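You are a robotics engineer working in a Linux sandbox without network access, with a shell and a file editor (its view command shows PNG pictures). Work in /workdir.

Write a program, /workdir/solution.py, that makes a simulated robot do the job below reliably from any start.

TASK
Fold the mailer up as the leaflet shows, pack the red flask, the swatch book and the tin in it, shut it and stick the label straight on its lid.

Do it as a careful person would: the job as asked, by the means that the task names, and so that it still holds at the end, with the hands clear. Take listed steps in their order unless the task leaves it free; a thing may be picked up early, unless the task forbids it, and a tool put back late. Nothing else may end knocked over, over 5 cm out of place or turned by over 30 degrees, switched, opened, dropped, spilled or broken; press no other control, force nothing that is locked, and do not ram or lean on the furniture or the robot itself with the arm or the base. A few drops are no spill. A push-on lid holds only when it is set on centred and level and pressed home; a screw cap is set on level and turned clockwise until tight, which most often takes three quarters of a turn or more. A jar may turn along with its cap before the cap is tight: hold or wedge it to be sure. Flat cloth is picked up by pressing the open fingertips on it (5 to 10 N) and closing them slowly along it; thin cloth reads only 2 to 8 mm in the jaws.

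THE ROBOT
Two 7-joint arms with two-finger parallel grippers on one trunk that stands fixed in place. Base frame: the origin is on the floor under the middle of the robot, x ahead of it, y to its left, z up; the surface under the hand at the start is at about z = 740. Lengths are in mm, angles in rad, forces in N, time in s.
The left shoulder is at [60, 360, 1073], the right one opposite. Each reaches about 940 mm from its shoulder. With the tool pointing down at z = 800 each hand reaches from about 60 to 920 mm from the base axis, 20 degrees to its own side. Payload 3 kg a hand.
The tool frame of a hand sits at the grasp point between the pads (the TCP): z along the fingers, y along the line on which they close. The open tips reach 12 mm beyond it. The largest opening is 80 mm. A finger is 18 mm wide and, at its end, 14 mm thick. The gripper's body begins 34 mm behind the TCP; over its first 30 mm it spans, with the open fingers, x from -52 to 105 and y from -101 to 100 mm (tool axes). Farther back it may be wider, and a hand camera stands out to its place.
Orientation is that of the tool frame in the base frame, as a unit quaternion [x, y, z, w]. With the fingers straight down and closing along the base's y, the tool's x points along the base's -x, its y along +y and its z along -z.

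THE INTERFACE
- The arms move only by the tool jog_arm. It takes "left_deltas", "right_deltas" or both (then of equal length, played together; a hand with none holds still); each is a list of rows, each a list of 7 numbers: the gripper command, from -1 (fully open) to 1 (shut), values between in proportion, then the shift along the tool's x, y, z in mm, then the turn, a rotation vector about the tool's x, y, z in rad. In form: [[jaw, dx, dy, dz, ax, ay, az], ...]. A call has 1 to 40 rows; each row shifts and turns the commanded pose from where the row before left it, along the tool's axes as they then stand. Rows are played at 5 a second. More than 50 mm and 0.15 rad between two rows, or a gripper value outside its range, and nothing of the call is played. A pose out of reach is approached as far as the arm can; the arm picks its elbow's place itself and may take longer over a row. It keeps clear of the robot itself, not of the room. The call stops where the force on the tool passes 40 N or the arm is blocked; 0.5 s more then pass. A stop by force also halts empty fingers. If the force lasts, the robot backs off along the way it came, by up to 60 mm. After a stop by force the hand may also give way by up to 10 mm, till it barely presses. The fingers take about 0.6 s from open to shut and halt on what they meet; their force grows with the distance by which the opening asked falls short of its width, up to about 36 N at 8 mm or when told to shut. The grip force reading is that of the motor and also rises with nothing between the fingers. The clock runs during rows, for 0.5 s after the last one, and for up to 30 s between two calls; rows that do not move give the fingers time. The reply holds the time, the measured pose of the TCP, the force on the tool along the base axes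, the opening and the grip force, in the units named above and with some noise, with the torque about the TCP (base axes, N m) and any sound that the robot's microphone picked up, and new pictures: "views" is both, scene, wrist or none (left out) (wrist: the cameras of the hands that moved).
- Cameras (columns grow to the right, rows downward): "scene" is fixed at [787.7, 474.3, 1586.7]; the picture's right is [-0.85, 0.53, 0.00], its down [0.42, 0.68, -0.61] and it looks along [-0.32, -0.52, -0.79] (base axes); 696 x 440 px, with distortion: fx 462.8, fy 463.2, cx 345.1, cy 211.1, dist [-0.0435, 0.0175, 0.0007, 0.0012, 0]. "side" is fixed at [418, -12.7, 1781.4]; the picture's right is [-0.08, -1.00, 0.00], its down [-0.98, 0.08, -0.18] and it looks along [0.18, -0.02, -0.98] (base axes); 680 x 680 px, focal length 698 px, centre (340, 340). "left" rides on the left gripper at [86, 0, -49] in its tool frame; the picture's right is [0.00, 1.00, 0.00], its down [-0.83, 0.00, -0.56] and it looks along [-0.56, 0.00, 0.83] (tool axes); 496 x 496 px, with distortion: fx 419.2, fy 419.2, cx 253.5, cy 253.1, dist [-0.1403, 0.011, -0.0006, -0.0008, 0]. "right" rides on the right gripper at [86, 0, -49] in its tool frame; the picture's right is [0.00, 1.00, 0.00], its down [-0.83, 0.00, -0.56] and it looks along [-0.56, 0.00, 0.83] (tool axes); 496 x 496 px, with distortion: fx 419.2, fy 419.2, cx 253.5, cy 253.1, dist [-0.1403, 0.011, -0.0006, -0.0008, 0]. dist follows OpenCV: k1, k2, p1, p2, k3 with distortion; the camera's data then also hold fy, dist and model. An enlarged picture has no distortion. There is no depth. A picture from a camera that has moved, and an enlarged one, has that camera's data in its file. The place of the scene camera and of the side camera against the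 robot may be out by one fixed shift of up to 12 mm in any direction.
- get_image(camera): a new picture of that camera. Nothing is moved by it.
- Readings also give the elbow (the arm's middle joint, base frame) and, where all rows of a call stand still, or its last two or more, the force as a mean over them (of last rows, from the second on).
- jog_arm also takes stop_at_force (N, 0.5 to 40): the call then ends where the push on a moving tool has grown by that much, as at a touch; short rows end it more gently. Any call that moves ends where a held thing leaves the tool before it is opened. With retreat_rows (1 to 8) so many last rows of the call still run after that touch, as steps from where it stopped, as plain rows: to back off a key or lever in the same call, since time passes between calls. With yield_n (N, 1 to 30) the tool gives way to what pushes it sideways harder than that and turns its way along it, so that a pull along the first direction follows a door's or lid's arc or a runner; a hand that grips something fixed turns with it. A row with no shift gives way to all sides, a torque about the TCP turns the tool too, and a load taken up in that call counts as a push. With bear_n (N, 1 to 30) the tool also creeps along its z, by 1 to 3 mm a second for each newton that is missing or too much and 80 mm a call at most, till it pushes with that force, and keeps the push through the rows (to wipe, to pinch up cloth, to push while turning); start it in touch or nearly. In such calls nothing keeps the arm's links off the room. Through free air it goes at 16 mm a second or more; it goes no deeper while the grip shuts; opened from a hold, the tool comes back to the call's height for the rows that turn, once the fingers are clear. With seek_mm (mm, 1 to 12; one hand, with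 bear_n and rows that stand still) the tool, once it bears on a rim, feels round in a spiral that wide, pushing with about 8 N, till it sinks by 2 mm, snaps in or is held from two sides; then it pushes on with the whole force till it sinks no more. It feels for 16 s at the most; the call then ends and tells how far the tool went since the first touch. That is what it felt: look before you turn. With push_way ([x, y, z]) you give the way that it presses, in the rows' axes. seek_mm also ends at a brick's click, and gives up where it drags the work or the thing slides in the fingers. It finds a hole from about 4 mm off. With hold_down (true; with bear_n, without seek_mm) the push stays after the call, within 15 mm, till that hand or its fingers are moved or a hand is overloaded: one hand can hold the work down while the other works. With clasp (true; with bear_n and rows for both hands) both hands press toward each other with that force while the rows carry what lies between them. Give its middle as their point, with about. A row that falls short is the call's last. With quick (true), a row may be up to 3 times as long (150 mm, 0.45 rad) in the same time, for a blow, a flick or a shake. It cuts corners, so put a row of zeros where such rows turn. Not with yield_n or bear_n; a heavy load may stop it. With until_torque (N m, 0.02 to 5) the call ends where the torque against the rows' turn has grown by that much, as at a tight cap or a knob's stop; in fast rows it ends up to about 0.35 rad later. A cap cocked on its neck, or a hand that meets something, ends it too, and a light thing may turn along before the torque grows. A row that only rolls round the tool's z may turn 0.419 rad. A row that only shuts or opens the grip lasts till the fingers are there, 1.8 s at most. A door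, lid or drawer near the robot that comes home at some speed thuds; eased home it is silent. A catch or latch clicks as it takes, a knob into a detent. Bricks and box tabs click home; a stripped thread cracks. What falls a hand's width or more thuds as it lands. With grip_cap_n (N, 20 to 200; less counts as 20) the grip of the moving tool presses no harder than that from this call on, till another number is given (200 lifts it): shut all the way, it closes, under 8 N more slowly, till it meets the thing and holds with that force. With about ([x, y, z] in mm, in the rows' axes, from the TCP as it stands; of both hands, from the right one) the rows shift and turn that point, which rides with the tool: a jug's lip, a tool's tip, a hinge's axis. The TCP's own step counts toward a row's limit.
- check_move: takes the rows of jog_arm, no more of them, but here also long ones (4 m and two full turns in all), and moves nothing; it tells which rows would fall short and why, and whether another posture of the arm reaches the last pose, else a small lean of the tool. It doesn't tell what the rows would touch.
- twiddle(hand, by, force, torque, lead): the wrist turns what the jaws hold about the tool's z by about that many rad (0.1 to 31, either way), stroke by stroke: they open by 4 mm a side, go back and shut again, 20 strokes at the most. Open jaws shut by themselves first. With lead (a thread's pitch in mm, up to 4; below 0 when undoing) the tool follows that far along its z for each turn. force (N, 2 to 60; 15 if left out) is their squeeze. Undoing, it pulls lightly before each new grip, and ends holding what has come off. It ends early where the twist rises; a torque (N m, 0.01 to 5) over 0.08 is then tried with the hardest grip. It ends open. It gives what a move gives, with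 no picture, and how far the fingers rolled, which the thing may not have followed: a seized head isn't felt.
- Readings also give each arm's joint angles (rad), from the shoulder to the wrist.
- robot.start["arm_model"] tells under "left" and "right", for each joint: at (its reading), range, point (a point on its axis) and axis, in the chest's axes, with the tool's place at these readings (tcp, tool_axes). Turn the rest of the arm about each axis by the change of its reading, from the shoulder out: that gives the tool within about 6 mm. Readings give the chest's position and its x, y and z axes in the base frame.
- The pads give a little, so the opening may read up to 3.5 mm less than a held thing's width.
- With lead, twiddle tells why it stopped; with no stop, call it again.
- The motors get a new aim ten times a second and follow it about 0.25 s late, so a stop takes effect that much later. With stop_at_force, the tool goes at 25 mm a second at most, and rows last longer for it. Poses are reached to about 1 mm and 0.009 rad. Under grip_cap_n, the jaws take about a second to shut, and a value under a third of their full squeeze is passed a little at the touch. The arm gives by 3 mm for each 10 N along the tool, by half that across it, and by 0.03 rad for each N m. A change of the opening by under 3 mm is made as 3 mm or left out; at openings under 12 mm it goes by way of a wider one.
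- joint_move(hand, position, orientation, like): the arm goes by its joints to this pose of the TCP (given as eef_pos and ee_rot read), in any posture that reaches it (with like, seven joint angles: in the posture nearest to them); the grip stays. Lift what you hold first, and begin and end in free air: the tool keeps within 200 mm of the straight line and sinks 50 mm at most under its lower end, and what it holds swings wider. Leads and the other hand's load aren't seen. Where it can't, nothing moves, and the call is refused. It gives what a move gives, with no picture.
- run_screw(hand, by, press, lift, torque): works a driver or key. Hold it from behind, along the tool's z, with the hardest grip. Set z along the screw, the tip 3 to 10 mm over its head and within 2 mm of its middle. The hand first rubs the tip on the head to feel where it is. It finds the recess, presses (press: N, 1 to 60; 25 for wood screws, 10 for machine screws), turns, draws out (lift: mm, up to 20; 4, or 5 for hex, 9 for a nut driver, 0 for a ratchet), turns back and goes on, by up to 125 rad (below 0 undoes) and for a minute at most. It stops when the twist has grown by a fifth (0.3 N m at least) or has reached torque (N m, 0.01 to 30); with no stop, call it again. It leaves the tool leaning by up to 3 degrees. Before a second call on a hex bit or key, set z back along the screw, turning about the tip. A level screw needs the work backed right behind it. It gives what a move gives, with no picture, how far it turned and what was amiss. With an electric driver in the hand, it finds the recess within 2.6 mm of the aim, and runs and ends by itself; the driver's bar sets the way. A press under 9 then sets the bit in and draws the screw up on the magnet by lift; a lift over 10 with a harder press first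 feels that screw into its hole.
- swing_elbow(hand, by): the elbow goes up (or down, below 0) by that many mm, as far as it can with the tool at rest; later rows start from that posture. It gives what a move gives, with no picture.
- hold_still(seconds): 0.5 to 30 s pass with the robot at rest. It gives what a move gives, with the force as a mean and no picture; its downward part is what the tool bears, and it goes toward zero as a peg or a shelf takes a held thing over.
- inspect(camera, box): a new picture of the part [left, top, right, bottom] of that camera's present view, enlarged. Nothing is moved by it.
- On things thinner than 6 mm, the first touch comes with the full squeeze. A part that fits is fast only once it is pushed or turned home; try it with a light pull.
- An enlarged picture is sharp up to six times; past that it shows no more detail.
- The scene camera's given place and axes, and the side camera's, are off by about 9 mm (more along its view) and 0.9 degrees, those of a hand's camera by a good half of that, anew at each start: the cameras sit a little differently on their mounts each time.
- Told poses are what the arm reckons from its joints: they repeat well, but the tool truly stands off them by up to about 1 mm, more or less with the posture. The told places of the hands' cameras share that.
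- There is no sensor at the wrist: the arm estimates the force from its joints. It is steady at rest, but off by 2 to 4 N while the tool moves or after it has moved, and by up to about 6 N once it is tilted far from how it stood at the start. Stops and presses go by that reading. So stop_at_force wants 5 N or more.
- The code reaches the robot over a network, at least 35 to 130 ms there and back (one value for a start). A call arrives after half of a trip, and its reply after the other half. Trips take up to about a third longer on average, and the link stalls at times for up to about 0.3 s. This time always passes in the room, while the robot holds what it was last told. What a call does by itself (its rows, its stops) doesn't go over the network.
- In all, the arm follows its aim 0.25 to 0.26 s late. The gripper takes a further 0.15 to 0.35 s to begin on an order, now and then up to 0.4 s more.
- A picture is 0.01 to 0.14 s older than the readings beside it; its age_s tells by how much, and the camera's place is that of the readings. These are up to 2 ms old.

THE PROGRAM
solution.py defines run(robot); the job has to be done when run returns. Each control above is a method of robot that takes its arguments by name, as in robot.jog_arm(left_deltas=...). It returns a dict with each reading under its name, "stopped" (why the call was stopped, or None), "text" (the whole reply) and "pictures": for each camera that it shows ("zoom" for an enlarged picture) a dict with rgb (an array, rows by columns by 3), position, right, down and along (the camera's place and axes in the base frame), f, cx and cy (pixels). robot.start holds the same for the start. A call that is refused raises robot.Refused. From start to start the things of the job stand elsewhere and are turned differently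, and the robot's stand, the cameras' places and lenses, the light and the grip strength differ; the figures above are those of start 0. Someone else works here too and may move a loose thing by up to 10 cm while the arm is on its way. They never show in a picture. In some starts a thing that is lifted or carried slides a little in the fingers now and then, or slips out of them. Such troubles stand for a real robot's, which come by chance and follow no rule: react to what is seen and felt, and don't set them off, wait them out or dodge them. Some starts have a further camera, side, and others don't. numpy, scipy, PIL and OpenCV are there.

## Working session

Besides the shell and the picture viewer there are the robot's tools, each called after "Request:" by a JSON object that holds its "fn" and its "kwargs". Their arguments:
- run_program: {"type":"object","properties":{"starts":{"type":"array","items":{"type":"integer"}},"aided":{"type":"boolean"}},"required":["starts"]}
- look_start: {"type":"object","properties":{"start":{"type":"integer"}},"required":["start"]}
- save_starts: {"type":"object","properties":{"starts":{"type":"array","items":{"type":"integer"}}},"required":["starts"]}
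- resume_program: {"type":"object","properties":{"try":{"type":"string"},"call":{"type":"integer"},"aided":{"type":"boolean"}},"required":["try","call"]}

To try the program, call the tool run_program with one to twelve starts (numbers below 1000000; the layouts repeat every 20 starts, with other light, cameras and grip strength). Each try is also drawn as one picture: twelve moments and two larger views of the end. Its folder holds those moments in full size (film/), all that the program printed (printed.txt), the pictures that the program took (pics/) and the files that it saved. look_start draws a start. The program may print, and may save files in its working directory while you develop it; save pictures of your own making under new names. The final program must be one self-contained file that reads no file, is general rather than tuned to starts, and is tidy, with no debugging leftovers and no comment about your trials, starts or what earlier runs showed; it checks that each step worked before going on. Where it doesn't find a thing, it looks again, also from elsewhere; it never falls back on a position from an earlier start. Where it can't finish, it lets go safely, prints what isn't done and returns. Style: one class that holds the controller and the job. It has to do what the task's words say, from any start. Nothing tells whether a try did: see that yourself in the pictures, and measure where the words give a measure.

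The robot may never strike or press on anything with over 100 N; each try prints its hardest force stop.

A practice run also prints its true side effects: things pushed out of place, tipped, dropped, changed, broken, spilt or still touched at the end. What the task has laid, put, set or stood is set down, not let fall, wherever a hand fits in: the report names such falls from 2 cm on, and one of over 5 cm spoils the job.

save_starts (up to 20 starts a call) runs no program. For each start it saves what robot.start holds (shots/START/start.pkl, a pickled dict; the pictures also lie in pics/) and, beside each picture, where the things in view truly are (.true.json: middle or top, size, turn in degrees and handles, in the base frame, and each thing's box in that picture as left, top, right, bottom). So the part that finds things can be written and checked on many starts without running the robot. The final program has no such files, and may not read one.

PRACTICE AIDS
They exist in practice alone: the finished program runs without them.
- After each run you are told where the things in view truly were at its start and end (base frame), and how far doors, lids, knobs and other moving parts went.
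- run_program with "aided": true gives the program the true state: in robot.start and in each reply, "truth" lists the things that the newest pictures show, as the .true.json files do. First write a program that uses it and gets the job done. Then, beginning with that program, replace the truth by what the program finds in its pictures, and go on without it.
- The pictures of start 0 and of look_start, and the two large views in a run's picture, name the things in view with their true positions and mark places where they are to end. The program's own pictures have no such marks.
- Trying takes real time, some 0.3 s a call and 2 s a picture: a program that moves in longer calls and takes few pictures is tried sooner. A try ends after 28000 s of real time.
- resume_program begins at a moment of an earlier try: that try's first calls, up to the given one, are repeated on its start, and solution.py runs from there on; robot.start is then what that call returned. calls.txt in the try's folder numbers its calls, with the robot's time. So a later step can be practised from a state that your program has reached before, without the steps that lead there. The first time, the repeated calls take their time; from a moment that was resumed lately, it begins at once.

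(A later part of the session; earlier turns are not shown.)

Request:
{"fn": "run_program", "kwargs": {"starts": [208,209,210,211,212,213,214,215,216,217,218,219]}}

```text
start 208: the program ran to its end; ended at 1218 s after 618 calls; force stops 0; side effects: none; picture: runs/118_start208/film.png
truly, at the start (base frame, mm): mailer middle [395.0, -37.0, 742.0], turned -104.0 degrees; red flask middle [326.0, 192.0, 749.0], turned -82.0 degrees; mailer inside top [399.0, -38.0, 743.0], turned -104.0 degrees; swatch book middle [539.0, 206.0, 748.0], turned -167.0 degrees; tin middle [553.0, 74.0, 749.0], turned -110.0 degrees; label middle [421.0, -436.0, 815.0], turned -97.0 degrees; mailer right lid wing middle [533.0, -176.0, 742.0], turned to 0.0 degrees (shut 90.0, open 0.0); mailer right back ear middle [448.0, -168.0, 742.0], turned to -0.0 degrees (shut 90.0, open 0.0); mailer tuck flap middle [633.0, -95.0, 741.0], turned to -0.0 degrees (shut 90.0, open 0.0); label feeder middle [466.0, -442.0, 777.0], turned -97.0 degrees; mailer lid middle [556.0, -76.0, 742.0], turned to 0.0 degrees (shut 90.0, open 0.0); mailer leaflet middle [787.0, -54.0, 873.0], turned -81.0 degrees; mailer left inner wall middle [438.0, 140.0, 742.0], turned to 0.0 degrees (shut 90.0, open 0.0); mailer left wall top middle [431.0, 111.0, 742.0], turned to -0.0 degrees (shut 90.0, open 0.0); mailer back wall middle [477.0, -57.0, 742.0], turned to -0.1 degrees (shut 90.0, open 0.0); mailer left back ear middle [503.0, 55.0, 742.0], turned to -0.0 degrees (shut 90.0, open 0.0)
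truly, at the end (base frame, mm): mailer middle [465.0, -93.0, 741.0], turned -80.0 degrees; red flask middle [455.0, -48.0, 752.0], turned -80.0 degrees; mailer inside top [469.0, -93.0, 743.0], turned -80.0 degrees; swatch book middle [473.0, -143.0, 751.0], turned -80.0 degrees; tin middle [455.0, -100.0, 752.0], turned -101.0 degrees; label middle [465.0, -118.0, 796.0], turned -80.0 degrees; label feeder middle [466.0, -442.0, 777.0], turned -97.0 degrees; short divider middle [490.0, 600.0, 768.0], turned -90.0 degrees; short divider middle [520.0, 600.0, 768.0], turned -90.0 degrees; case cover middle [363.0, 600.0, 788.0], turned -90.0 degrees; short divider middle [550.0, 600.0, 768.0], turned -90.0 degrees; long divider middle [580.0, 600.0, 768.0], turned -90.0 degrees; long divider middle [610.0, 600.0, 768.0], turned -90.0 degrees; mailer right wall top middle [480.0, -182.0, 797.0], turned to 88.3 degrees (shut 90.0, open 0.0); mailer right outer wall middle [481.0, -186.0, 769.0], turned to 89.5 degrees (shut 90.0, open 0.0); mailer right front ear middle [448.0, -188.0, 768.0], turned to 89.5 degrees (shut 90.0, open 0.0)
truly, parts that move: mailer right lid wing turns from 90 (shut) to 0 (open) degrees: 0 at the start, 0 to 159.3 on the way, 95.4 at the end; mailer right back ear turns from 90 (shut) to 0 (open) degrees: -0 at the start, -23 to 139.5 on the way, 89.5 at the end; mailer tuck flap turns from 90 (shut) to 0 (open) degrees: -0 at the start, -1.2 to 120.5 on the way, 88 at the end; mailer lid turns from 90 (shut) to 0 (open) degrees: 0 at the start, -35.3 to 91.5 on the way, 91.5 at the end; mailer left inner wall turns from 90 (shut) to 0 (open) degrees: 0 at the start, 0 to 99.2 on the way, 88.6 at the end; mailer left wall top turns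 from 90 (shut) to 0 (open) degrees: -0 at the start, -0 to 98.9 on the way, 90.7 at the end; mailer back wall turns from 90 (shut) to 0 (open) degrees: -0.1 at the start, -0.1 to 144.5 on the way, 90.9 at the end; mailer left back ear turns from 90 (shut) to 0 (open) degrees: -0 at the start, -23 to 139.3 on the way, 89.5 at the end
The mailer is folded, packed, shut and labelled.

start 209: the program ran to its end; ended at 1199 s after 588 calls; force stops 0; side effects: none; picture: runs/118_start209/film.png
truly, at the start (base frame, mm): mailer middle [481.0, 54.0, 741.0], turned -94.0 degrees; red flask middle [348.0, 179.0, 749.0], turned 140.0 degrees; mailer inside top [485.0, 53.0, 743.0], turned -94.0 degrees; swatch book middle [406.0, 342.0, 748.0], turned 98.0 degrees; tin middle [611.0, 351.0, 749.0], turned -1.0 degrees; label middle [544.0, -384.0, 815.0], turned -53.0 degrees; mailer left inner wall middle [494.0, 235.0, 741.0], turned to 0.0 degrees (shut 90.0, open 0.0); mailer left wall top middle [492.0, 205.0, 741.0], turned to 0.0 degrees (shut 90.0, open 0.0); mailer left front ear middle [407.0, 174.0, 741.0], turned to -0.0 degrees (shut 90.0, open 0.0); mailer left outer wall middle [490.0, 174.0, 741.0], turned to -0.0 degrees (shut 90.0, open 0.0); mailer left back ear middle [572.0, 162.0, 741.0], turned to 0.0 degrees (shut 90.0, open 0.0); mailer leaflet middle [839.0, -59.0, 873.0], turned -98.0 degrees; mailer front wall middle [397.0, 60.0, 741.0], turned to 0.0 degrees (shut 90.0, open 0.0); mailer right lid wing middle [640.0, -61.0, 741.0], turned to 0.0 degrees (shut 90.0, open 0.0); mailer right back ear middle [555.0, -67.0, 741.0], turned to 0.0 degrees (shut 90.0, open 0.0); label feeder middle [580.0, -357.0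, 777.0], turned -53.0 degrees
truly, at the end (base frame, mm): mailer middle [500.0, 23.0, 741.0], turned -94.0 degrees; red flask middle [507.0, 71.0, 752.0], turned 79.0 degrees; mailer inside top [504.0, 23.0, 743.0], turned -94.0 degrees; swatch book middle [499.0, -25.0, 751.0], turned 87.0 degrees; tin middle [490.0, 19.0, 752.0], turned -5.0 degrees; label middle [492.0, -1.0, 796.0], turned -93.0 degrees; case cover middle [413.0, 650.0, 788.0], turned -90.0 degrees; label feeder middle [580.0, -357.0, 777.0], turned -53.0 degrees; white plug middle [564.0, -720.0, 747.0], turned -90.0 degrees; white lead middle [435.0, -745.0, 743.0]
truly, parts that move: mailer left inner wall turns from 90 (shut) to 0 (open) degrees: 0 at the start, 0 to 107.5 on the way, 89.7 at the end; mailer left wall top turns from 90 (shut) to 0 (open) degrees: 0 at the start, 0 to 99.3 on the way, 89.6 at the end; mailer left front ear turns from 90 (shut) to 0 (open) degrees: -0 at the start, -4.9 to 135.2 on the way, 89.5 at the end; mailer left outer wall turns from 90 (shut) to 0 (open) degrees: -0 at the start, -0 to 90.5 on the way, 89.5 at the end; mailer left back ear turns from 90 (shut) to 0 (open) degrees: 0 at the start, -22.5 to 138.8 on the way, 89.5 at the end; mailer front wall turns from 90 (shut) to 0 (open) degrees: 0 at the start, 0 to 137.1 on the way, 89.4 at the end; mailer right lid wing turns from 90 (shut) to 0 (open) degrees: 0 at the start, 0 to 159.8 on the way, 95.6 at the end; mailer right back ear turns from 90 (shut) to 0 (open) degrees: 0 at the start, -22.5 to 139.5 on the way, 89.5 at the end
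The mailer is folded, packed, shut and labelled.

start 210: the program ran to its end; ended at 1277 s after 616 calls; force stops 0; side effects: none; picture: runs/118_start210/film.png
truly, at the start (base frame, mm): mailer middle [583.0, 22.0, 742.0], turned -179.0 degrees; red flask middle [461.0, 173.0, 749.0], turned 166.0 degrees; mailer inside top [583.0, 18.0, 743.0], turned -179.0 degrees; swatch book middle [682.0, 219.0, 748.0], turned 158.0 degrees; tin middle [599.0, 242.0, 749.0], turned -56.0 degrees; label middle [673.0, -353.0, 815.0], turned -72.0 degrees; label feeder middle [716.0, -339.0, 777.0], turned -72.0 degrees; mailer left lid wing middle [688.0, -143.0, 742.0], turned to 0.0 degrees (shut 90.0, open 0.0); mailer tuck flap middle [587.0, -223.0, 741.0], turned to 0.0 degrees (shut 90.0, open 0.0); mailer lid middle [586.0, -144.0, 742.0], turned to 0.0 degrees (shut 90.0, open 0.0); mailer left back ear middle [699.0, -58.0, 742.0], turned to -0.0 degrees (shut 90.0, open 0.0); mailer back wall middle [584.0, -62.0, 742.0], turned to -0.1 degrees (shut 90.0, open 0.0); mailer front wall middle [581.0, 106.0, 742.0], turned to -0.0 degrees (shut 90.0, open 0.0); mailer left front ear middle [696.0, 107.0, 742.0], turned to 0.0 degrees (shut 90.0, open 0.0); mailer right lid wing middle [484.0, -147.0, 742.0], turned to -0.0 degrees (shut 90.0, open 0.0); mailer right front ear middle [466.0, 103.0, 742.0], turned to -0.0 degrees (shut 90.0, open 0.0)
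truly, at the end (base frame, mm): mailer middle [585.0, 23.0, 741.0], turned -94.0 degrees; red flask middle [592.0, 70.0, 752.0], turned 81.0 degrees; mailer inside top [589.0, 22.0, 743.0], turned -94.0 degrees; swatch book middle [584.0, -26.0, 751.0], turned 86.0 degrees; tin middle [573.0, 18.0, 752.0], turned -60.0 degrees; label middle [576.0, -14.0, 796.0], turned -93.0 degrees; case cover middle [513.0, 650.0, 788.0], turned -90.0 degrees; white lead middle [535.0, -745.0, 743.0]; label feeder middle [716.0, -339.0, 777.0], turned -72.0 degrees; white plug middle [664.0, -720.0, 747.0], turned -90.0 degrees; white plug middle [664.0, -770.0, 747.0], turned -90.0 degrees
truly, parts that move: mailer left lid wing turns from 90 (shut) to 0 (open) degrees: 0 at the start, 0 to 159.1 on the way, 95 at the end; mailer tuck flap turns from 90 (shut) to 0 (open) degrees: 0 at the start, -1.2 to 117.9 on the way, 88 at the end; mailer lid turns from 90 (shut) to 0 (open) degrees: 0 at the start, -32.4 to 91.5 on the way, 91.5 at the end; mailer left back ear turns from 90 (shut) to 0 (open) degrees: -0 at the start, -20.3 to 139.2 on the way, 89.5 at the end; mailer back wall turns from 90 (shut) to 0 (open) degrees: -0.1 at the start, -0.1 to 143.5 on the way, 90.9 at the end; mailer front wall turns from 90 (shut) to 0 (open) degrees: -0 at the start, -0 to 138.1 on the way, 89.4 at the end; mailer left front ear turns from 90 (shut) to 0 (open) degrees: 0 at the start, -7 to 134.5 on the way, 89.5 at the end; mailer right lid wing turns from 90 (shut) to 0 (open) degrees: -0 at the start, -0 to 159.8 on the way, 95 at the end
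The mailer is folded, packed, shut and labelled.

start 211: the program ran to its end; ended at 1266 s after 640 calls; force stops 0; side effects: none; picture: runs/118_start211/film.png
truly, at the start (base frame, mm): mailer middle [490.0, -27.0, 741.0], turned -103.0 degrees; red flask middle [548.0, 296.0, 749.0], turned 57.0 degrees; mailer inside top [494.0, -28.0, 743.0], turned -103.0 degrees; swatch book middle [666.0, 191.0, 748.0], turned -134.0 degrees; tin middle [761.0, 270.0, 749.0], turned 21.0 degrees; label middle [506.0, -383.0, 815.0], turned -75.0 degrees; mailer right back ear middle [544.0, -158.0, 741.0], turned to 0.0 degrees (shut 90.0, open 0.0); mailer right lid wing middle [630.0, -165.0, 741.0], turned to 0.0 degrees (shut 90.0, open 0.0); mailer back wall middle [572.0, -46.0, 741.0], turned to -0.0 degrees (shut 90.0, open 0.0); mailer lid middle [652.0, -65.0, 741.0], turned to -0.0 degrees (shut 90.0, open 0.0); mailer right outer wall middle [462.0, -145.0, 741.0], turned to -0.0 degrees (shut 90.0, open 0.0); mailer right wall top middle [455.0, -175.0, 741.0], turned to 0.0 degrees (shut 90.0, open 0.0); mailer left inner wall middle [531.0, 150.0, 741.0], turned to 0.0 degrees (shut 90.0, open 0.0); mailer right inner wall middle [448.0, -205.0, 741.0], turned to 0.0 degrees (shut 90.0, open 0.0); mailer tuck flap middle [728.0, -83.0, 741.0], turned to -0.0 degrees (shut 90.0, open 0.0); mailer left wall top middle [524.0, 121.0, 741.0], turned to 0.0 degrees (shut 90.0, open 0.0)
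truly, at the end (base frame, mm): mailer middle [576.0, 1.0, 741.0], turned -100.0 degrees; red flask middle [589.0, 46.0, 752.0], turned 73.0 degrees; mailer inside top [580.0, 0.0, 743.0], turned -100.0 degrees; swatch book middle [569.0, -48.0, 751.0], turned -99.0 degrees; tin middle [566.0, -2.0, 752.0], turned 41.0 degrees; label middle [568.0, -20.0, 796.0], turned -101.0 degrees; case cover middle [513.0, 650.0, 788.0], turned -90.0 degrees; label feeder middle [550.0, -371.0, 777.0], turned -75.0 degrees; short divider middle [640.0, 650.0, 768.0], turned -90.0 degrees; short divider middle [670.0, 650.0, 768.0], turned -90.0 degrees; short divider middle [700.0, 650.0, 768.0], turned -90.0 degrees; white lead middle [535.0, -745.0, 743.0]; long divider middle [730.0, 650.0, 768.0], turned -90.0 degrees; white plug middle [664.0, -720.0, 747.0], turned -90.0 degrees; long divider middle [760.0, 650.0, 768.0], turned -90.0 degrees; white plug middle [664.0, -770.0, 747.0], turned -90.0 degrees
truly, parts that move: mailer right back ear turns from 90 (shut) to 0 (open) degrees: 0 at the start, -18 to 139.4 on the way, 89.5 at the end; mailer right lid wing turns from 90 (shut) to 0 (open) degrees: 0 at the start, 0 to 158.4 on the way, 94.7 at the end; mailer back wall turns from 90 (shut) to 0 (open) degrees: -0 at the start, -0 to 142.7 on the way, 90.9 at the end; mailer lid turns from 90 (shut) to 0 (open) degrees: -0 at the start, -30.7 to 91.5 on the way, 91.5 at the end; mailer right outer wall turns from 90 (shut) to 0 (open) degrees: -0 at the start, -0 to 90.5 on the way, 89.5 at the end; mailer right wall top turns from 90 (shut) to 0 (open) degrees: 0 at the start, 0 to 90.1 on the way, 87.7 at the end; mailer left inner wall turns from 90 (shut)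 to 0 (open) degrees: 0 at the start, 0 to 109.8 on the way, 90.3 at the end; mailer right inner wall turns from 90 (shut) to 0 (open) degrees: 0 at the start, 0 to 120.9 on the way, 91.5 at the end
Trouble: stopped in row 3 (left hand): the held thing left the tool; the commanded pose is now the measured one
The mailer is folded, packed, shut and labelled.

start 212: the program ran to its end; ended at 1227 s after 604 calls; force stops 0; side effects: none; picture: runs/118_start212/film.png
truly, at the start (base frame, mm): mailer middle [435.0, 68.0, 742.0], turned 55.0 degrees; red flask middle [389.0, 490.0, 749.0], turned -97.0 degrees; mailer inside top [432.0, 71.0, 743.0], turned 55.0 degrees; swatch book middle [501.0, 354.0, 748.0], turned -103.0 degrees; tin middle [329.0, 327.0, 749.0], turned -108.0 degrees; label middle [301.0, -288.0, 815.0], turned -55.0 degrees; mailer left front ear middle [436.0, -73.0, 742.0], turned to -0.0 degrees (shut 90.0, open 0.0); mailer left outer wall middle [365.0, -30.0, 742.0], turned to 0.0 degrees (shut 90.0, open 0.0); mailer left wall top middle [347.0, -56.0, 742.0], turned to -0.0 degrees (shut 90.0, open 0.0); mailer left inner wall middle [330.0, -80.0, 742.0], turned to 0.0 degrees (shut 90.0, open 0.0); mailer front wall middle [503.0, 20.0, 742.0], turned to -0.0 degrees (shut 90.0, open 0.0); mailer left back ear middle [301.0, 23.0, 742.0], turned to -0.0 degrees (shut 90.0, open 0.0); mailer back wall middle [366.0, 117.0, 742.0], turned to -0.1 degrees (shut 90.0, open 0.0); label feeder middle [338.0, -262.0, 777.0], turned -55.0 degrees; mailer left lid wing middle [239.0, 82.0, 742.0], turned to 0.0 degrees (shut 90.0, open 0.0); mailer right front ear middle [569.0, 114.0, 742.0], turned to -0.0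 degrees (shut 90.0, open 0.0)
truly, at the end (base frame, mm): mailer middle [448.0, 34.0, 741.0], turned -92.0 degrees; red flask middle [452.0, 82.0, 752.0], turned 83.0 degrees; mailer inside top [452.0, 34.0, 743.0], turned -92.0 degrees; swatch book middle [448.0, -14.0, 751.0], turned -91.0 degrees; tin middle [438.0, 30.0, 752.0], turned -79.0 degrees; label middle [442.0, -2.0, 796.0], turned -91.0 degrees; white plug middle [464.0, -620.0, 747.0], turned -90.0 degrees; white plug middle [464.0, -670.0, 747.0], turned -90.0 degrees; white lead middle [335.0, -645.0, 743.0]; long divider middle [530.0, 750.0, 768.0], turned -90.0 degrees; long divider middle [560.0, 750.0, 768.0], turned -90.0 degrees; label feeder middle [338.0, -262.0, 777.0], turned -55.0 degrees; mailer left wall top middle [451.0, 125.0, 796.0], turned to 91.2 degrees (shut 90.0, open 0.0)
truly, parts that move: mailer left front ear turns from 90 (shut) to 0 (open) degrees: -0 at the start, -3.6 to 135.4 on the way, 89.5 at the end; mailer left outer wall turns from 90 (shut) to 0 (open) degrees: 0 at the start, 0 to 90.5 on the way, 89.5 at the end; mailer left wall top turns from 90 (shut) to 0 (open) degrees: -0 at the start, -0 to 99.3 on the way, 91.2 at the end; mailer left inner wall turns from 90 (shut) to 0 (open) degrees: 0 at the start, 0 to 99.8 on the way, 88 at the end; mailer front wall turns from 90 (shut) to 0 (open) degrees: -0 at the start, -0 to 136.4 on the way, 89.3 at the end; mailer left back ear turns from 90 (shut) to 0 (open) degrees: -0 at the start, -24.8 to 136.7 on the way, 89.5 at the end; mailer back wall turns from 90 (shut) to 0 (open) degrees: -0.1 at the start, -0.1 to 145.2 on the way, 90.9 at the end; mailer left lid wing turns from 90 (shut) to 0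 (open) degrees: 0 at the start, 0 to 158.5 on the way, 94.8 at the end
The mailer is folded, packed, shut and labelled.

start 213: the program ran to its end; ended at 1203 s after 590 calls; force stops 0; side effects: none; picture: runs/118_start213/film.png
truly, at the start (base frame, mm): mailer middle [552.0, 94.0, 742.0], turned -100.0 degrees; red flask middle [508.0, 267.0, 752.0], turned 2.0 degrees; mailer inside top [556.0, 94.0, 743.0], turned -100.0 degrees; swatch book middle [583.0, 389.0, 748.0], turned 172.0 degrees; tin middle [742.0, 285.0, 749.0], turned 13.0 degrees; label middle [555.0, -352.0, 815.0], turned -113.0 degrees; mailer left inner wall middle [582.0, 274.0, 741.0], turned to 0.0 degrees (shut 90.0, open 0.0); mailer left wall top middle [577.0, 244.0, 741.0], turned to 0.0 degrees (shut 90.0, open 0.0); mailer right front ear middle [452.0, -5.0, 742.0], turned to -0.0 degrees (shut 90.0, open 0.0); mailer left front ear middle [490.0, 221.0, 741.0], turned to -0.0 degrees (shut 90.0, open 0.0); mailer left outer wall middle [572.0, 214.0, 742.0], turned to -0.0 degrees (shut 90.0, open 0.0); mailer right inner wall middle [522.0, -85.0, 741.0], turned to 0.0 degrees (shut 90.0, open 0.0); mailer right wall top middle [527.0, -55.0, 741.0], turned to 0.0 degrees (shut 90.0, open 0.0); mailer right outer wall middle [532.0, -25.0, 741.0], turned to 0.0 degrees (shut 90.0, open 0.0); mailer front wall middle [470.0, 108.0, 742.0], turned to 0.0 degrees (shut 90.0, open 0.0); mailer left back ear middle [653.0, 194.0, 742.0], turned to 0.0 degrees (shut 90.0, open 0.0)
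truly, at the end (base frame, mm): mailer middle [586.0, 23.0, 741.0], turned -94.0 degrees; red flask middle [594.0, 71.0, 752.0], turned 78.0 degrees; swatch book middle [584.0, -26.0, 751.0], turned -93.0 degrees; tin middle [576.0, 19.0, 752.0], turned 7.0 degrees; label middle [580.0, 2.0, 796.0], turned -93.0 degrees; label feeder middle [596.0, -369.0, 777.0], turned -113.0 degrees; case cover middle [563.0, 700.0, 788.0], turned -90.0 degrees; white lead middle [585.0, -695.0, 743.0]; short divider middle [690.0, 700.0, 768.0], turned -90.0 degrees; white plug middle [714.0, -670.0, 747.0], turned -90.0 degrees; short divider middle [720.0, 700.0, 768.0], turned -90.0 degrees; short divider middle [750.0, 700.0, 768.0], turned -90.0 degrees; white plug middle [714.0, -720.0, 747.0], turned -90.0 degrees; long divider middle [780.0, 700.0, 768.0], turned -90.0 degrees
truly, parts that move: mailer left inner wall turns from 90 (shut) to 0 (open) degrees: 0 at the start, 0 to 109.5 on the way, 89.9 at the end; mailer left wall top turns from 90 (shut) to 0 (open) degrees: 0 at the start, 0 to 99 on the way, 89.4 at the end; mailer right front ear turns from 90 (shut) to 0 (open) degrees: -0 at the start, -6 to 135.5 on the way, 89.5 at the end; mailer left front ear turns from 90 (shut) to 0 (open) degrees: -0 at the start, -6 to 134.4 on the way, 89.5 at the end; mailer left outer wall turns from 90 (shut) to 0 (open) degrees: -0 at the start, -0 to 90.5 on the way, 89.5 at the end; mailer right inner wall turns from 90 (shut) to 0 (open) degrees: 0 at the start, 0 to 120.9 on the way, 91.3 at the end; mailer right wall top turns from 90 (shut) to 0 (open) degrees: 0 at the start, 0 to 90.1 on the way, 88 at the end; mailer right outer wall turns from 90 (shut)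 to 0 (open) degrees: 0 at the start, 0 to 90.5 on the way, 89.5 at the end
The mailer is folded, packed, shut and labelled.

start 214: the program ran to its end; ended at 1282 s after 607 calls; force stops 0; side effects: none; picture: runs/118_start214/film.png
truly, at the start (base frame, mm): mailer middle [398.0, -25.0, 741.0], turned -121.0 degrees; red flask middle [250.0, 207.0, 749.0], turned -6.0 degrees; mailer inside top [402.0, -27.0, 743.0], turned -121.0 degrees; swatch book middle [314.0, 291.0, 748.0], turned 84.0 degrees; tin middle [362.0, 210.0, 749.0], turned 61.0 degrees; label middle [424.0, -334.0, 815.0], turned -115.0 degrees; mailer lid middle [540.0, -112.0, 741.0], turned to -0.0 degrees (shut 90.0, open 0.0); mailer left inner wall middle [493.0, 131.0, 741.0], turned to 0.0 degrees (shut 90.0, open 0.0); mailer back wall middle [470.0, -69.0, 741.0], turned to -0.0 degrees (shut 90.0, open 0.0); mailer tuck flap middle [607.0, -153.0, 741.0], turned to -0.0 degrees (shut 90.0, open 0.0); mailer left lid wing middle [595.0, -25.0, 741.0], turned to 0.0 degrees (shut 90.0, open 0.0); mailer leaflet middle [782.0, -60.0, 873.0], turned -90.0 degrees; mailer right lid wing middle [488.0, -199.0, 741.0], turned to 0.0 degrees (shut 90.0, open 0.0); mailer left wall top middle [477.0, 105.0, 741.0], turned to 0.0 degrees (shut 90.0, open 0.0); mailer left back ear middle [529.0, 30.0, 741.0], turned to 0.0 degrees (shut 90.0, open 0.0); mailer right back ear middle [409.0, -166.0, 741.0], turned to 0.0 degrees (shut 90.0, open 0.0)
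truly, at the end (base frame, mm): mailer middle [475.0, 44.0, 741.0], turned -100.0 degrees; red flask middle [484.0, 94.0, 752.0], turned -100.0 degrees; mailer inside top [479.0, 44.0, 743.0], turned -100.0 degrees; swatch book middle [468.0, -4.0, 751.0], turned -100.0 degrees; tin middle [464.0, 42.0, 752.0], turned 51.0 degrees; label middle [466.0, 25.0, 796.0], turned -100.0 degrees; label feeder middle [464.0, -353.0, 777.0], turned -115.0 degrees; short divider middle [470.0, 650.0, 768.0], turned -90.0 degrees; short divider middle [500.0, 650.0, 768.0], turned -90.0 degrees; short divider middle [440.0, 650.0, 768.0], turned -90.0 degrees; long divider middle [530.0, 650.0, 768.0], turned -90.0 degrees; long divider middle [560.0, 650.0, 768.0], turned -90.0 degrees; case cover middle [313.0, 650.0, 788.0], turned -90.0 degrees; white plug middle [464.0, -720.0, 747.0], turned -90.0 degrees; white plug middle [464.0, -770.0, 747.0], turned -90.0 degrees; white lead middle [335.0, -745.0, 743.0]
truly, parts that move: mailer lid turns from 90 (shut) to 0 (open) degrees: -0 at the start, -35.8 to 91.5 on the way, 91.5 at the end; mailer left inner wall turns from 90 (shut) to 0 (open) degrees: 0 at the start, 0 to 108.3 on the way, 89.1 at the end; mailer back wall turns from 90 (shut) to 0 (open) degrees: -0 at the start, -0 to 145.1 on the way, 90.9 at the end; mailer tuck flap turns from 90 (shut) to 0 (open) degrees: -0 at the start, -1.4 to 120.8 on the way, 88 at the end; mailer left lid wing turns from 90 (shut) to 0 (open) degrees: 0 at the start, -0.1 to 159.2 on the way, 94.4 at the end; mailer right lid wing turns from 90 (shut) to 0 (open) degrees: 0 at the start, 0 to 159.8 on the way, 95.5 at the end; mailer left wall top turns from 90 (shut) to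 0 (open) degrees: 0 at the start, 0 to 99.2 on the way, 90.2 at the end; mailer left back ear turns from 90 (shut) to 0 (open) degrees: 0 at the start, -24.6 to 135.9 on the way, 89.5 at the end
The mailer is folded, packed, shut and labelled.

start 215: the program ran to its end; ended at 1369 s after 682 calls; force stops 0; side effects: none; picture: runs/118_start215/film.png
truly, at the start (base frame, mm): mailer middle [340.0, -38.0, 741.0], turned -90.0 degrees; red flask middle [578.0, 169.0, 749.0], turned -79.0 degrees; mailer inside top [344.0, -38.0, 743.0], turned -90.0 degrees; swatch book middle [378.0, 303.0, 748.0], turned 18.0 degrees; tin middle [633.0, 291.0, 749.0], turned 9.0 degrees; label middle [498.0, -296.0, 815.0], turned -93.0 degrees; mailer leaflet middle [800.0, -96.0, 873.0], turned -91.0 degrees; mailer left inner wall middle [342.0, 145.0, 741.0], turned to 0.0 degrees (shut 90.0, open 0.0); label feeder middle [543.0, -298.0, 777.0], turned -93.0 degrees; mailer tuck flap middle [586.0, -39.0, 741.0], turned to -0.0 degrees (shut 90.0, open 0.0); mailer left wall top middle [341.0, 114.0, 741.0], turned to 0.0 degrees (shut 90.0, open 0.0); mailer left back ear middle [424.0, 77.0, 741.0], turned to 0.0 degrees (shut 90.0, open 0.0); mailer right lid wing middle [507.0, -141.0, 741.0], turned to 0.0 degrees (shut 90.0, open 0.0); mailer left lid wing middle [509.0, 63.0, 741.0], turned to 0.0 degrees (shut 90.0, open 0.0); mailer left outer wall middle [341.0, 83.0, 741.0], turned to -0.0 degrees (shut 90.0, open 0.0); mailer lid middle [507.0, -39.0, 741.0], turned to -0.0 degrees (shut 90.0, open 0.0)
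truly, at the end (base frame, mm): mailer middle [468.0, 35.0, 741.0], turned -83.0 degrees; red flask middle [464.0, 82.0, 752.0], turned -84.0 degrees; mailer inside top [472.0, 35.0, 743.0], turned -83.0 degrees; swatch book middle [475.0, -14.0, 751.0], turned -84.0 degrees; tin middle [458.0, 30.0, 752.0], turned 136.0 degrees; label middle [466.0, -1.0, 796.0], turned -84.0 degrees; short divider middle [490.0, 700.0, 768.0], turned -90.0 degrees; label feeder middle [543.0, -298.0, 777.0], turned -93.0 degrees; white plug middle [514.0, -670.0, 747.0], turned -90.0 degrees; short divider middle [520.0, 700.0, 768.0], turned -90.0 degrees; case cover middle [363.0, 700.0, 788.0], turned -90.0 degrees; short divider middle [550.0, 700.0, 768.0], turned -90.0 degrees; long divider middle [580.0, 700.0, 768.0], turned -90.0 degrees; long divider middle [610.0, 700.0, 768.0], turned -90.0 degrees; white lead middle [385.0, -695.0, 743.0]; white plug middle [514.0, -720.0, 747.0], turned -90.0 degrees
truly, parts that move: mailer left inner wall turns from 90 (shut) to 0 (open) degrees: 0 at the start, 0 to 108.7 on the way, 86.5 at the end; mailer tuck flap turns from 90 (shut) to 0 (open) degrees: -0 at the start, -1.3 to 119 on the way, 88 at the end; mailer left wall top turns from 90 (shut) to 0 (open) degrees: 0 at the start, 0 to 98.9 on the way, 92.8 at the end; mailer left back ear turns from 90 (shut) to 0 (open) degrees: 0 at the start, -25.9 to 138.9 on the way, 89.5 at the end; mailer right lid wing turns from 90 (shut) to 0 (open) degrees: 0 at the start, 0 to 160.5 on the way, 95.5 at the end; mailer left lid wing turns from 90 (shut) to 0 (open) degrees: 0 at the start, 0 to 160.4 on the way, 95.9 at the end; mailer left outer wall turns from 90 (shut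) to 0 (open) degrees: -0 at the start, -0 to 90.5 on the way, 89.5 at the end; mailer lid turns from 90 (shut) to 0 (open) degrees: -0 at the start, -36.4 to 91.5 on the way, 91.5 at the end
Trouble: stopped in row 3 (left hand): the held thing left the tool; the commanded pose is now the measured one
Trouble: stopped in row 7 (left hand): the held thing left the tool; the commanded pose is now the measured one
The mailer is folded, packed, shut and labelled.

start 216: the program ran to its end; ended at 1271 s after 631 calls; force stops 0; side effects: none; picture: runs/118_start216/film.png
truly, at the start (base frame, mm): mailer middle [364.0, -5.0, 741.0], turned -105.0 degrees; red flask middle [509.0, 312.0, 749.0], turned -167.0 degrees; mailer inside top [368.0, -6.0, 743.0], turned -105.0 degrees; swatch book middle [512.0, 443.0, 748.0], turned 175.0 degrees; tin middle [400.0, 291.0, 749.0], turned 143.0 degrees; label middle [537.0, -234.0, 815.0], turned -121.0 degrees; mailer tuck flap middle [601.0, -69.0, 741.0], turned to -0.0 degrees (shut 90.0, open 0.0); mailer leaflet middle [805.0, 114.0, 873.0], turned -85.0 degrees; mailer lid middle [525.0, -49.0, 741.0], turned to -0.0 degrees (shut 90.0, open 0.0); mailer left lid wing middle [553.0, 50.0, 741.0], turned to 0.0 degrees (shut 90.0, open 0.0); mailer right lid wing middle [499.0, -147.0, 741.0], turned to 0.0 degrees (shut 90.0, open 0.0); label feeder middle [575.0, -257.0, 777.0], turned -121.0 degrees; mailer back wall middle [446.0, -27.0, 741.0], turned to -0.0 degrees (shut 90.0, open 0.0); mailer left back ear middle [474.0, 84.0, 741.0], turned to 0.0 degrees (shut 90.0, open 0.0); mailer right back ear middle [414.0, -137.0, 741.0], turned to 0.0 degrees (shut 90.0, open 0.0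); mailer left inner wall middle [412.0, 171.0, 741.0], turned to 0.0 degrees (shut 90.0, open 0.0)
truly, at the end (base frame, mm): mailer middle [487.0, 144.0, 741.0], turned -84.0 degrees; red flask middle [482.0, 191.0, 752.0], turned 90.0 degrees; mailer inside top [491.0, 145.0, 743.0], turned -84.0 degrees; swatch book middle [492.0, 95.0, 751.0], turned -83.0 degrees; tin middle [476.0, 139.0, 752.0], turned -151.0 degrees; label middle [485.0, 122.0, 796.0], turned -84.0 degrees; white plug middle [514.0, -620.0, 747.0], turned -90.0 degrees; white plug middle [514.0, -670.0, 747.0], turned -90.0 degrees; white lead middle [385.0, -645.0, 743.0]; mailer left wall top middle [477.0, 234.0, 797.0], turned to 89.7 degrees (shut 90.0, open 0.0); short divider middle [490.0, 750.0, 768.0], turned -90.0 degrees; label feeder middle [575.0, -257.0, 777.0], turned -121.0 degrees; short divider middle [520.0, 750.0, 768.0], turned -90.0 degrees; case cover middle [363.0, 750.0, 788.0], turned -90.0 degrees; short divider middle [550.0, 750.0, 768.0], turned -90.0 degrees; mailer left outer wall middle [477.0, 237.0, 769.0], turned to 89.5 degrees (shut 90.0, open 0.0)
truly, parts that move: mailer tuck flap turns from 90 (shut) to 0 (open) degrees: -0 at the start, -1.2 to 119.1 on the way, 88 at the end; mailer lid turns from 90 (shut) to 0 (open) degrees: -0 at the start, -36.1 to 91.5 on the way, 91.5 at the end; mailer left lid wing turns from 90 (shut) to 0 (open) degrees: 0 at the start, 0 to 159.3 on the way, 95.3 at the end; mailer right lid wing turns from 90 (shut) to 0 (open) degrees: 0 at the start, 0 to 158.9 on the way, 95.2 at the end; mailer back wall turns from 90 (shut) to 0 (open) degrees: -0 at the start, -0 to 145.5 on the way, 90.9 at the end; mailer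 left back ear turns from 90 (shut) to 0 (open) degrees: 0 at the start, -25.8 to 138.7 on the way, 89.5 at the end; mailer right back ear turns from 90 (shut) to 0 (open) degrees: 0 at the start, -25.8 to 140.3 on the way, 89.5 at the end; mailer left inner wall turns from 90 (shut) to 0 (open) degrees: 0 at the start, 0 to 109.2 on the way, 89.6 at the end
The mailer is folded, packed, shut and labelled.

start 217: the program ran to its end; ended at 1316 s after 639 calls; force stops 0; side effects: none; picture: runs/118_start217/film.png
truly, at the start (base frame, mm): mailer middle [417.0, -7.0, 741.0], turned -108.0 degrees; red flask middle [538.0, 257.0, 749.0], turned -94.0 degrees; mailer inside top [421.0, -8.0, 743.0], turned -108.0 degrees; swatch book middle [334.0, 380.0, 748.0], turned -27.0 degrees; tin middle [549.0, 364.0, 749.0], turned -99.0 degrees; label middle [553.0, -294.0, 815.0], turned -108.0 degrees; mailer back wall middle [497.0, -33.0, 741.0], turned to -0.0 degrees (shut 90.0, open 0.0); mailer right back ear middle [460.0, -142.0, 741.0], turned to 0.0 degrees (shut 90.0, open 0.0); mailer lid middle [575.0, -59.0, 741.0], turned to -0.0 degrees (shut 90.0, open 0.0); mailer right lid wing middle [544.0, -156.0, 741.0], turned to 0.0 degrees (shut 90.0, open 0.0); mailer right outer wall middle [379.0, -121.0, 741.0], turned to -0.0 degrees (shut 90.0, open 0.0); mailer right wall top middle [369.0, -151.0, 741.0], turned to 0.0 degrees (shut 90.0, open 0.0); mailer left back ear middle [532.0, 76.0, 741.0], turned to 0.0 degrees (shut 90.0, open 0.0); mailer right inner wall middle [360.0, -179.0, 741.0], turned to 0.0 degrees (shut 90.0, open 0.0); mailer left lid wing middle [608.0, 37.0, 741.0], turned to 0.0 degrees (shut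 90.0, open 0.0); mailer front wall middle [338.0, 20.0, 741.0], turned to 0.0 degrees (shut 90.0, open 0.0)
truly, at the end (base frame, mm): mailer middle [386.0, 115.0, 741.0], turned -113.0 degrees; mailer inside top [389.0, 114.0, 743.0], turned -113.0 degrees; swatch book middle [367.0, 70.0, 751.0], turned 67.0 degrees; label middle [372.0, 98.0, 796.0], turned -114.0 degrees; white plug middle [514.0, -620.0, 747.0], turned -90.0 degrees; white plug middle [514.0, -670.0, 747.0], turned -90.0 degrees; white lead middle [385.0, -645.0, 743.0]; label feeder middle [596.0, -308.0, 777.0], turned -108.0 degrees; case cover middle [363.0, 750.0, 788.0], turned -90.0 degrees; mailer left wall top middle [422.0, 198.0, 797.0], turned to 89.1 degrees (shut 90.0, open 0.0); mailer left front ear middle [392.0, 211.0, 768.0], turned to 89.5 degrees (shut 90.0, open 0.0); mailer left outer wall middle [423.0, 201.0, 769.0], turned to 89.5 degrees (shut 90.0, open 0.0); mailer left inner wall middle [420.0, 195.0, 770.0], turned to 90.1 degrees (shut 90.0, open 0.0); mailer left lid wing middle [418.0, 189.0, 774.0], turned to 94.9 degrees (shut 90.0, open 0.0); mailer left back ear middle [450.0, 186.0, 767.0], turned to 89.5 degrees (shut 90.0, open 0.0)
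truly, parts that move: mailer back wall turns from 90 (shut) to 0 (open) degrees: -0 at the start, -0 to 145.6 on the way, 90.9 at the end; mailer right back ear turns from 90 (shut) to 0 (open) degrees: 0 at the start, -26 to 140.6 on the way, 89.5 at the end; mailer lid turns from 90 (shut) to 0 (open) degrees: -0 at the start, -36.9 to 91.5 on the way, 91.5 at the end; mailer right lid wing turns from 90 (shut) to 0 (open) degrees: 0 at the start, 0 to 159.7 on the way, 95.3 at the end; mailer right outer wall turns from 90 (shut) to 0 (open) degrees: -0 at the start, -0 to 90.5 on the way, 89.5 at the end; mailer right wall top turns from 90 (shut) to 0 (open) degrees: 0 at the start, 0 to 89.6 on the way, 87 at the end; mailer left back ear turns from 90 (shut) to 0 (open) degrees: 0 at the start, -26 to 138.1 on the way, 89.5 at the end; mailer right inner wall turns from 90 (shut) to 0 (open) degrees: 0 at the start, 0 to 122.2 on the way, 92.2 at the end
The mailer is folded, packed, shut and labelled.

start 218: the program ran to its end; ended at 1200 s after 618 calls; force stops 0; side effects: none; picture: runs/118_start218/film.png
truly, at the start (base frame, mm): mailer middle [542.0, 18.0, 742.0], turned -149.0 degrees; red flask middle [513.0, 276.0, 749.0], turned 25.0 degrees; mailer inside top [544.0, 15.0, 743.0], turned -149.0 degrees; swatch book middle [590.0, 340.0, 748.0], turned 2.0 degrees; tin middle [415.0, 385.0, 749.0], turned -53.0 degrees; label middle [451.0, -357.0, 815.0], turned -65.0 degrees; mailer right wall top middle [411.0, -60.0, 742.0], turned to -0.0 degrees (shut 90.0, open 0.0); mailer right outer wall middle [438.0, -44.0, 742.0], turned to -0.0 degrees (shut 90.0, open 0.0); mailer right inner wall middle [385.0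, -75.0, 742.0], turned to 0.0 degrees (shut 90.0, open 0.0); mailer right front ear middle [401.0, 30.0, 742.0], turned to -0.0 degrees (shut 90.0, open 0.0); mailer right back ear middle [486.0, -112.0, 742.0], turned to -0.0 degrees (shut 90.0, open 0.0); mailer left front ear middle [598.0, 148.0, 742.0], turned to -0.0 degrees (shut 90.0, open 0.0); mailer front wall middle [499.0, 90.0, 742.0], turned to -0.0 degrees (shut 90.0, open 0.0); mailer back wall middle [585.0, -54.0, 742.0], turned to -0.1 degrees (shut 90.0, open 0.0); mailer right lid wing middle [540.0, -178.0, 742.0], turned to -0.0 degrees (shut 90.0, open 0.0); mailer lid middle [627.0, -125.0, 742.0], turned to 0.0 degrees (shut 90.0, open 0.0)
truly, at the end (base frame, mm): mailer middle [534.0, 21.0, 741.0], turned -100.0 degrees; red flask middle [545.0, 68.0, 752.0], turned 74.0 degrees; swatch book middle [525.0, -27.0, 751.0], turned 80.0 degrees; tin middle [521.0, 20.0, 752.0], turned -3.0 degrees; label middle [524.0, 1.0, 796.0], turned -100.0 degrees; label feeder middle [491.0, -338.0, 777.0], turned -65.0 degrees; case cover middle [463.0, 700.0, 788.0], turned -90.0 degrees; short divider middle [590.0, 700.0, 768.0], turned -90.0 degrees; white lead middle [485.0, -695.0, 743.0]; white plug middle [614.0, -670.0, 747.0], turned -90.0 degrees; short divider middle [620.0, 700.0, 768.0], turned -90.0 degrees; short divider middle [650.0, 700.0, 768.0], turned -90.0 degrees; white plug middle [614.0, -720.0, 747.0], turned -90.0 degrees; long divider middle [680.0, 700.0, 768.0], turned -90.0 degrees; long divider middle [710.0, 700.0, 768.0], turned -90.0 degrees
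truly, parts that move: mailer right wall top turns from 90 (shut) to 0 (open) degrees: -0 at the start, -0 to 88.6 on the way, 86.5 at the end; mailer right outer wall turns from 90 (shut) to 0 (open) degrees: -0 at the start, -0 to 90.5 on the way, 89.5 at the end; mailer right inner wall turns from 90 (shut) to 0 (open) degrees: 0 at the start, 0 to 122.3 on the way, 92.7 at the end; mailer right front ear turns from 90 (shut) to 0 (open) degrees: -0 at the start, -5.8 to 134.4 on the way, 89.5 at the end; mailer right back ear turns from 90 (shut) to 0 (open) degrees: -0 at the start, -26.1 to 140.2 on the way, 89.5 at the end; mailer left front ear turns from 90 (shut) to 0 (open) degrees: -0 at the start, -5.8 to 134.8 on the way, 89.5 at the end; mailer front wall turns from 90 (shut) to 0 (open) degrees: -0 at the start, -0 to 137.5 on the way, 89.3 at the end; mailer back wall turns from 90 (shut) to 0 (open) degrees: -0.1 at the start, -0.1 to 145.6 on the way, 90.9 at the end
The mailer is folded, packed, shut and labelled.

start 219: the program ran to its end; ended at 1177 s after 572 calls; force stops 0; side effects: none; picture: runs/118_start219/film.png
truly, at the start (base frame, mm): mailer middle [490.0, -49.0, 741.0], turned -105.0 degrees; red flask middle [392.0, 253.0, 749.0], turned 32.0 degrees; mailer inside top [494.0, -50.0, 743.0], turned -105.0 degrees; swatch book middle [707.0, 218.0, 748.0], turned 13.0 degrees; tin middle [562.0, 371.0, 749.0], turned 67.0 degrees; label middle [512.0, -343.0, 815.0], turned -105.0 degrees; mailer right back ear middle [541.0, -181.0, 741.0], turned to 0.0 degrees (shut 90.0, open 0.0); mailer right lid wing middle [627.0, -190.0, 741.0], turned to 0.0 degrees (shut 90.0, open 0.0); mailer back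 wall middle [572.0, -70.0, 741.0], turned to -0.0 degrees (shut 90.0, open 0.0); mailer lid middle [651.0, -91.0, 741.0], turned to -0.0 degrees (shut 90.0, open 0.0); mailer right outer wall middle [460.0, -166.0, 741.0], turned to -0.0 degrees (shut 90.0, open 0.0); mailer right wall top middle [452.0, -196.0, 741.0], turned to 0.0 degrees (shut 90.0, open 0.0); mailer right inner wall middle [444.0, -225.0, 741.0], turned to 0.0 degrees (shut 90.0, open 0.0); label feeder middle [555.0, -355.0, 777.0], turned -105.0 degrees; mailer tuck flap middle [727.0, -110.0, 741.0], turned to -0.0 degrees (shut 90.0, open 0.0); mailer right front ear middle [381.0, -139.0, 741.0], turned to -0.0 degrees (shut 90.0, open 0.0)
truly, at the end (base frame, mm): mailer middle [568.0, 33.0, 741.0], turned -94.0 degrees; red flask middle [574.0, 80.0, 752.0], turned 80.0 degrees; mailer inside top [572.0, 33.0, 743.0], turned -94.0 degrees; swatch book middle [564.0, -15.0, 751.0], turned 86.0 degrees; tin middle [557.0, 29.0, 752.0], turned 63.0 degrees; label middle [560.0, 12.0, 796.0], turned -94.0 degrees; label feeder middle [555.0, -355.0, 777.0], turned -105.0 degrees; white lead middle [485.0, -695.0, 743.0]; white plug middle [614.0, -670.0, 747.0], turned -90.0 degrees; white plug middle [614.0, -720.0, 747.0], turned -90.0 degrees; long divider middle [680.0, 700.0, 768.0], turned -90.0 degrees; long divider middle [710.0, 700.0, 768.0], turned -90.0 degrees
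truly, parts that move: mailer right back ear turns from 90 (shut) to 0 (open) degrees: 0 at the start, -24.1 to 140.2 on the way, 89.5 at the end; mailer right lid wing turns from 90 (shut) to 0 (open) degrees: 0 at the start, 0 to 161.2 on the way, 96.1 at the end; mailer back wall turns from 90 (shut) to 0 (open) degrees: -0 at the start, -0.1 to 144.9 on the way, 90.9 at the end; mailer lid turns from 90 (shut) to 0 (open) degrees: -0 at the start, -35.1 to 91.5 on the way, 91.5 at the end; mailer right outer wall turns from 90 (shut) to 0 (open) degrees: -0 at the start, -0 to 90.5 on the way, 89.5 at the end; mailer right wall top turns from 90 (shut) to 0 (open) degrees: 0 at the start, 0 to 89.8 on the way, 87.9 at the end; mailer right inner wall turns from 90 (shut) to 0 (open) degrees: 0 at the start, 0 to 120.6 on the way, 91.4 at the end; mailer tuck flap turns from 90 (shut) to 0 (open) degrees: -0 at the start, -1.3 to 118.3 on the way, 88 at the end
The mailer is folded, packed, shut and labelled.
```

View /workdir/runs/118_start217/film.png

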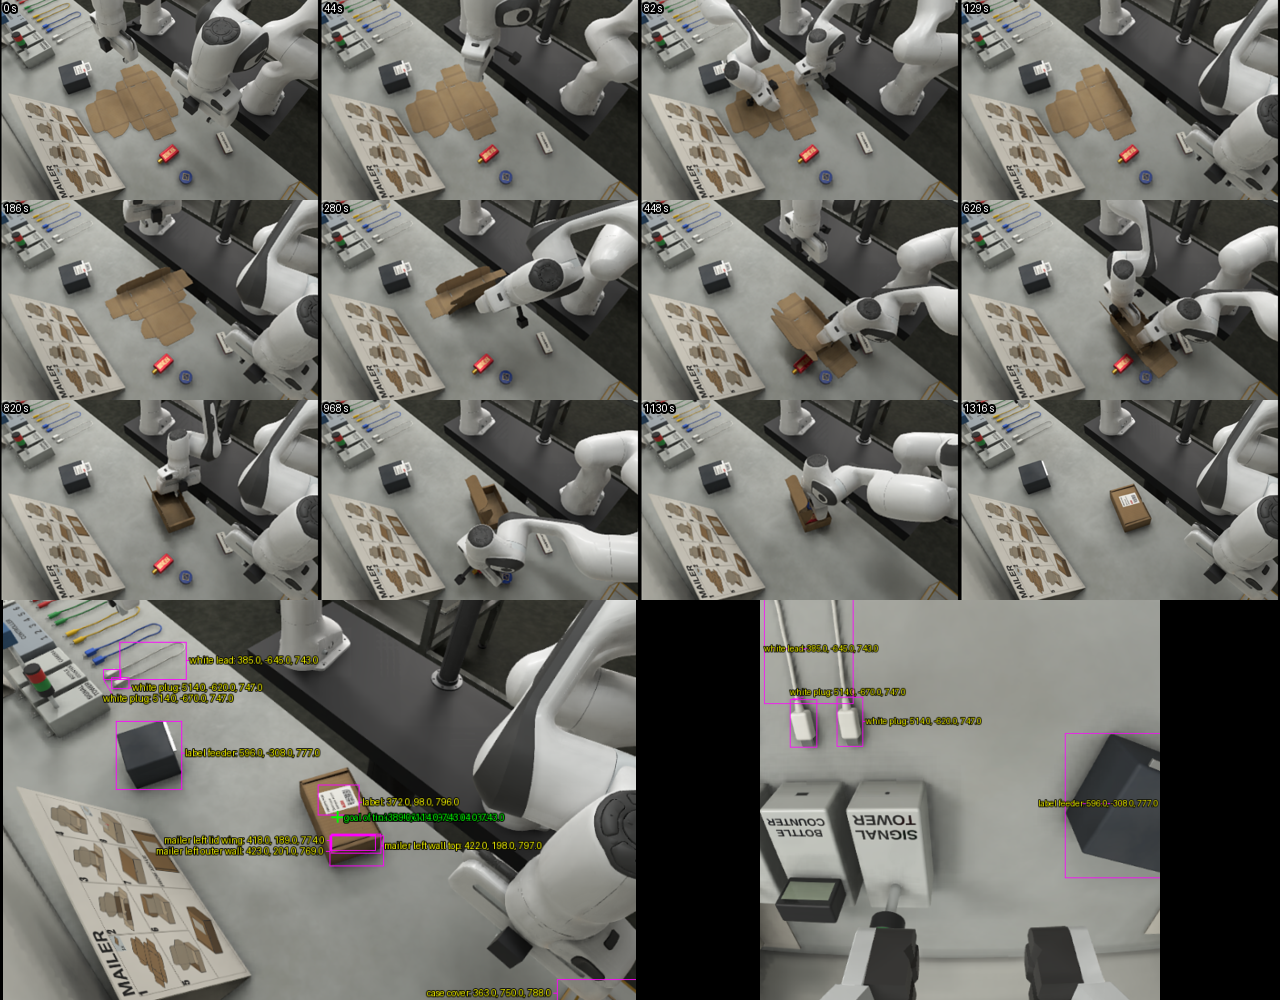

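```bash
cd /workdir; ls runs/118_start217 runs/118_start217/film; ls runs/118_start217/pics | wc -l; for s in 211 215; do echo "== $s"; grep -n -i -E 'left the tool|thud|stopped' runs/118_start$s/calls.txt | cut -c1-220; done; sed -n 1,3p runs/118_start211/calls.txt | cut -c1-200
```

```text
runs/118_start217:
calls.txt
film
film.png
pics
printed.txt
solution.py

runs/118_start217/film:
00_0s.png
01_44s.png
02_82s.png
03_129s.png
04_186s.png
05_280s.png
06_448s.png
07_626s.png
08_820s.png
09_968s.png
10_1130s.png
11_1316s.png
174
== 211
== 215
1 2.2 s joint_move
2 4.3 s joint_move
3 4.4 s get_image
```

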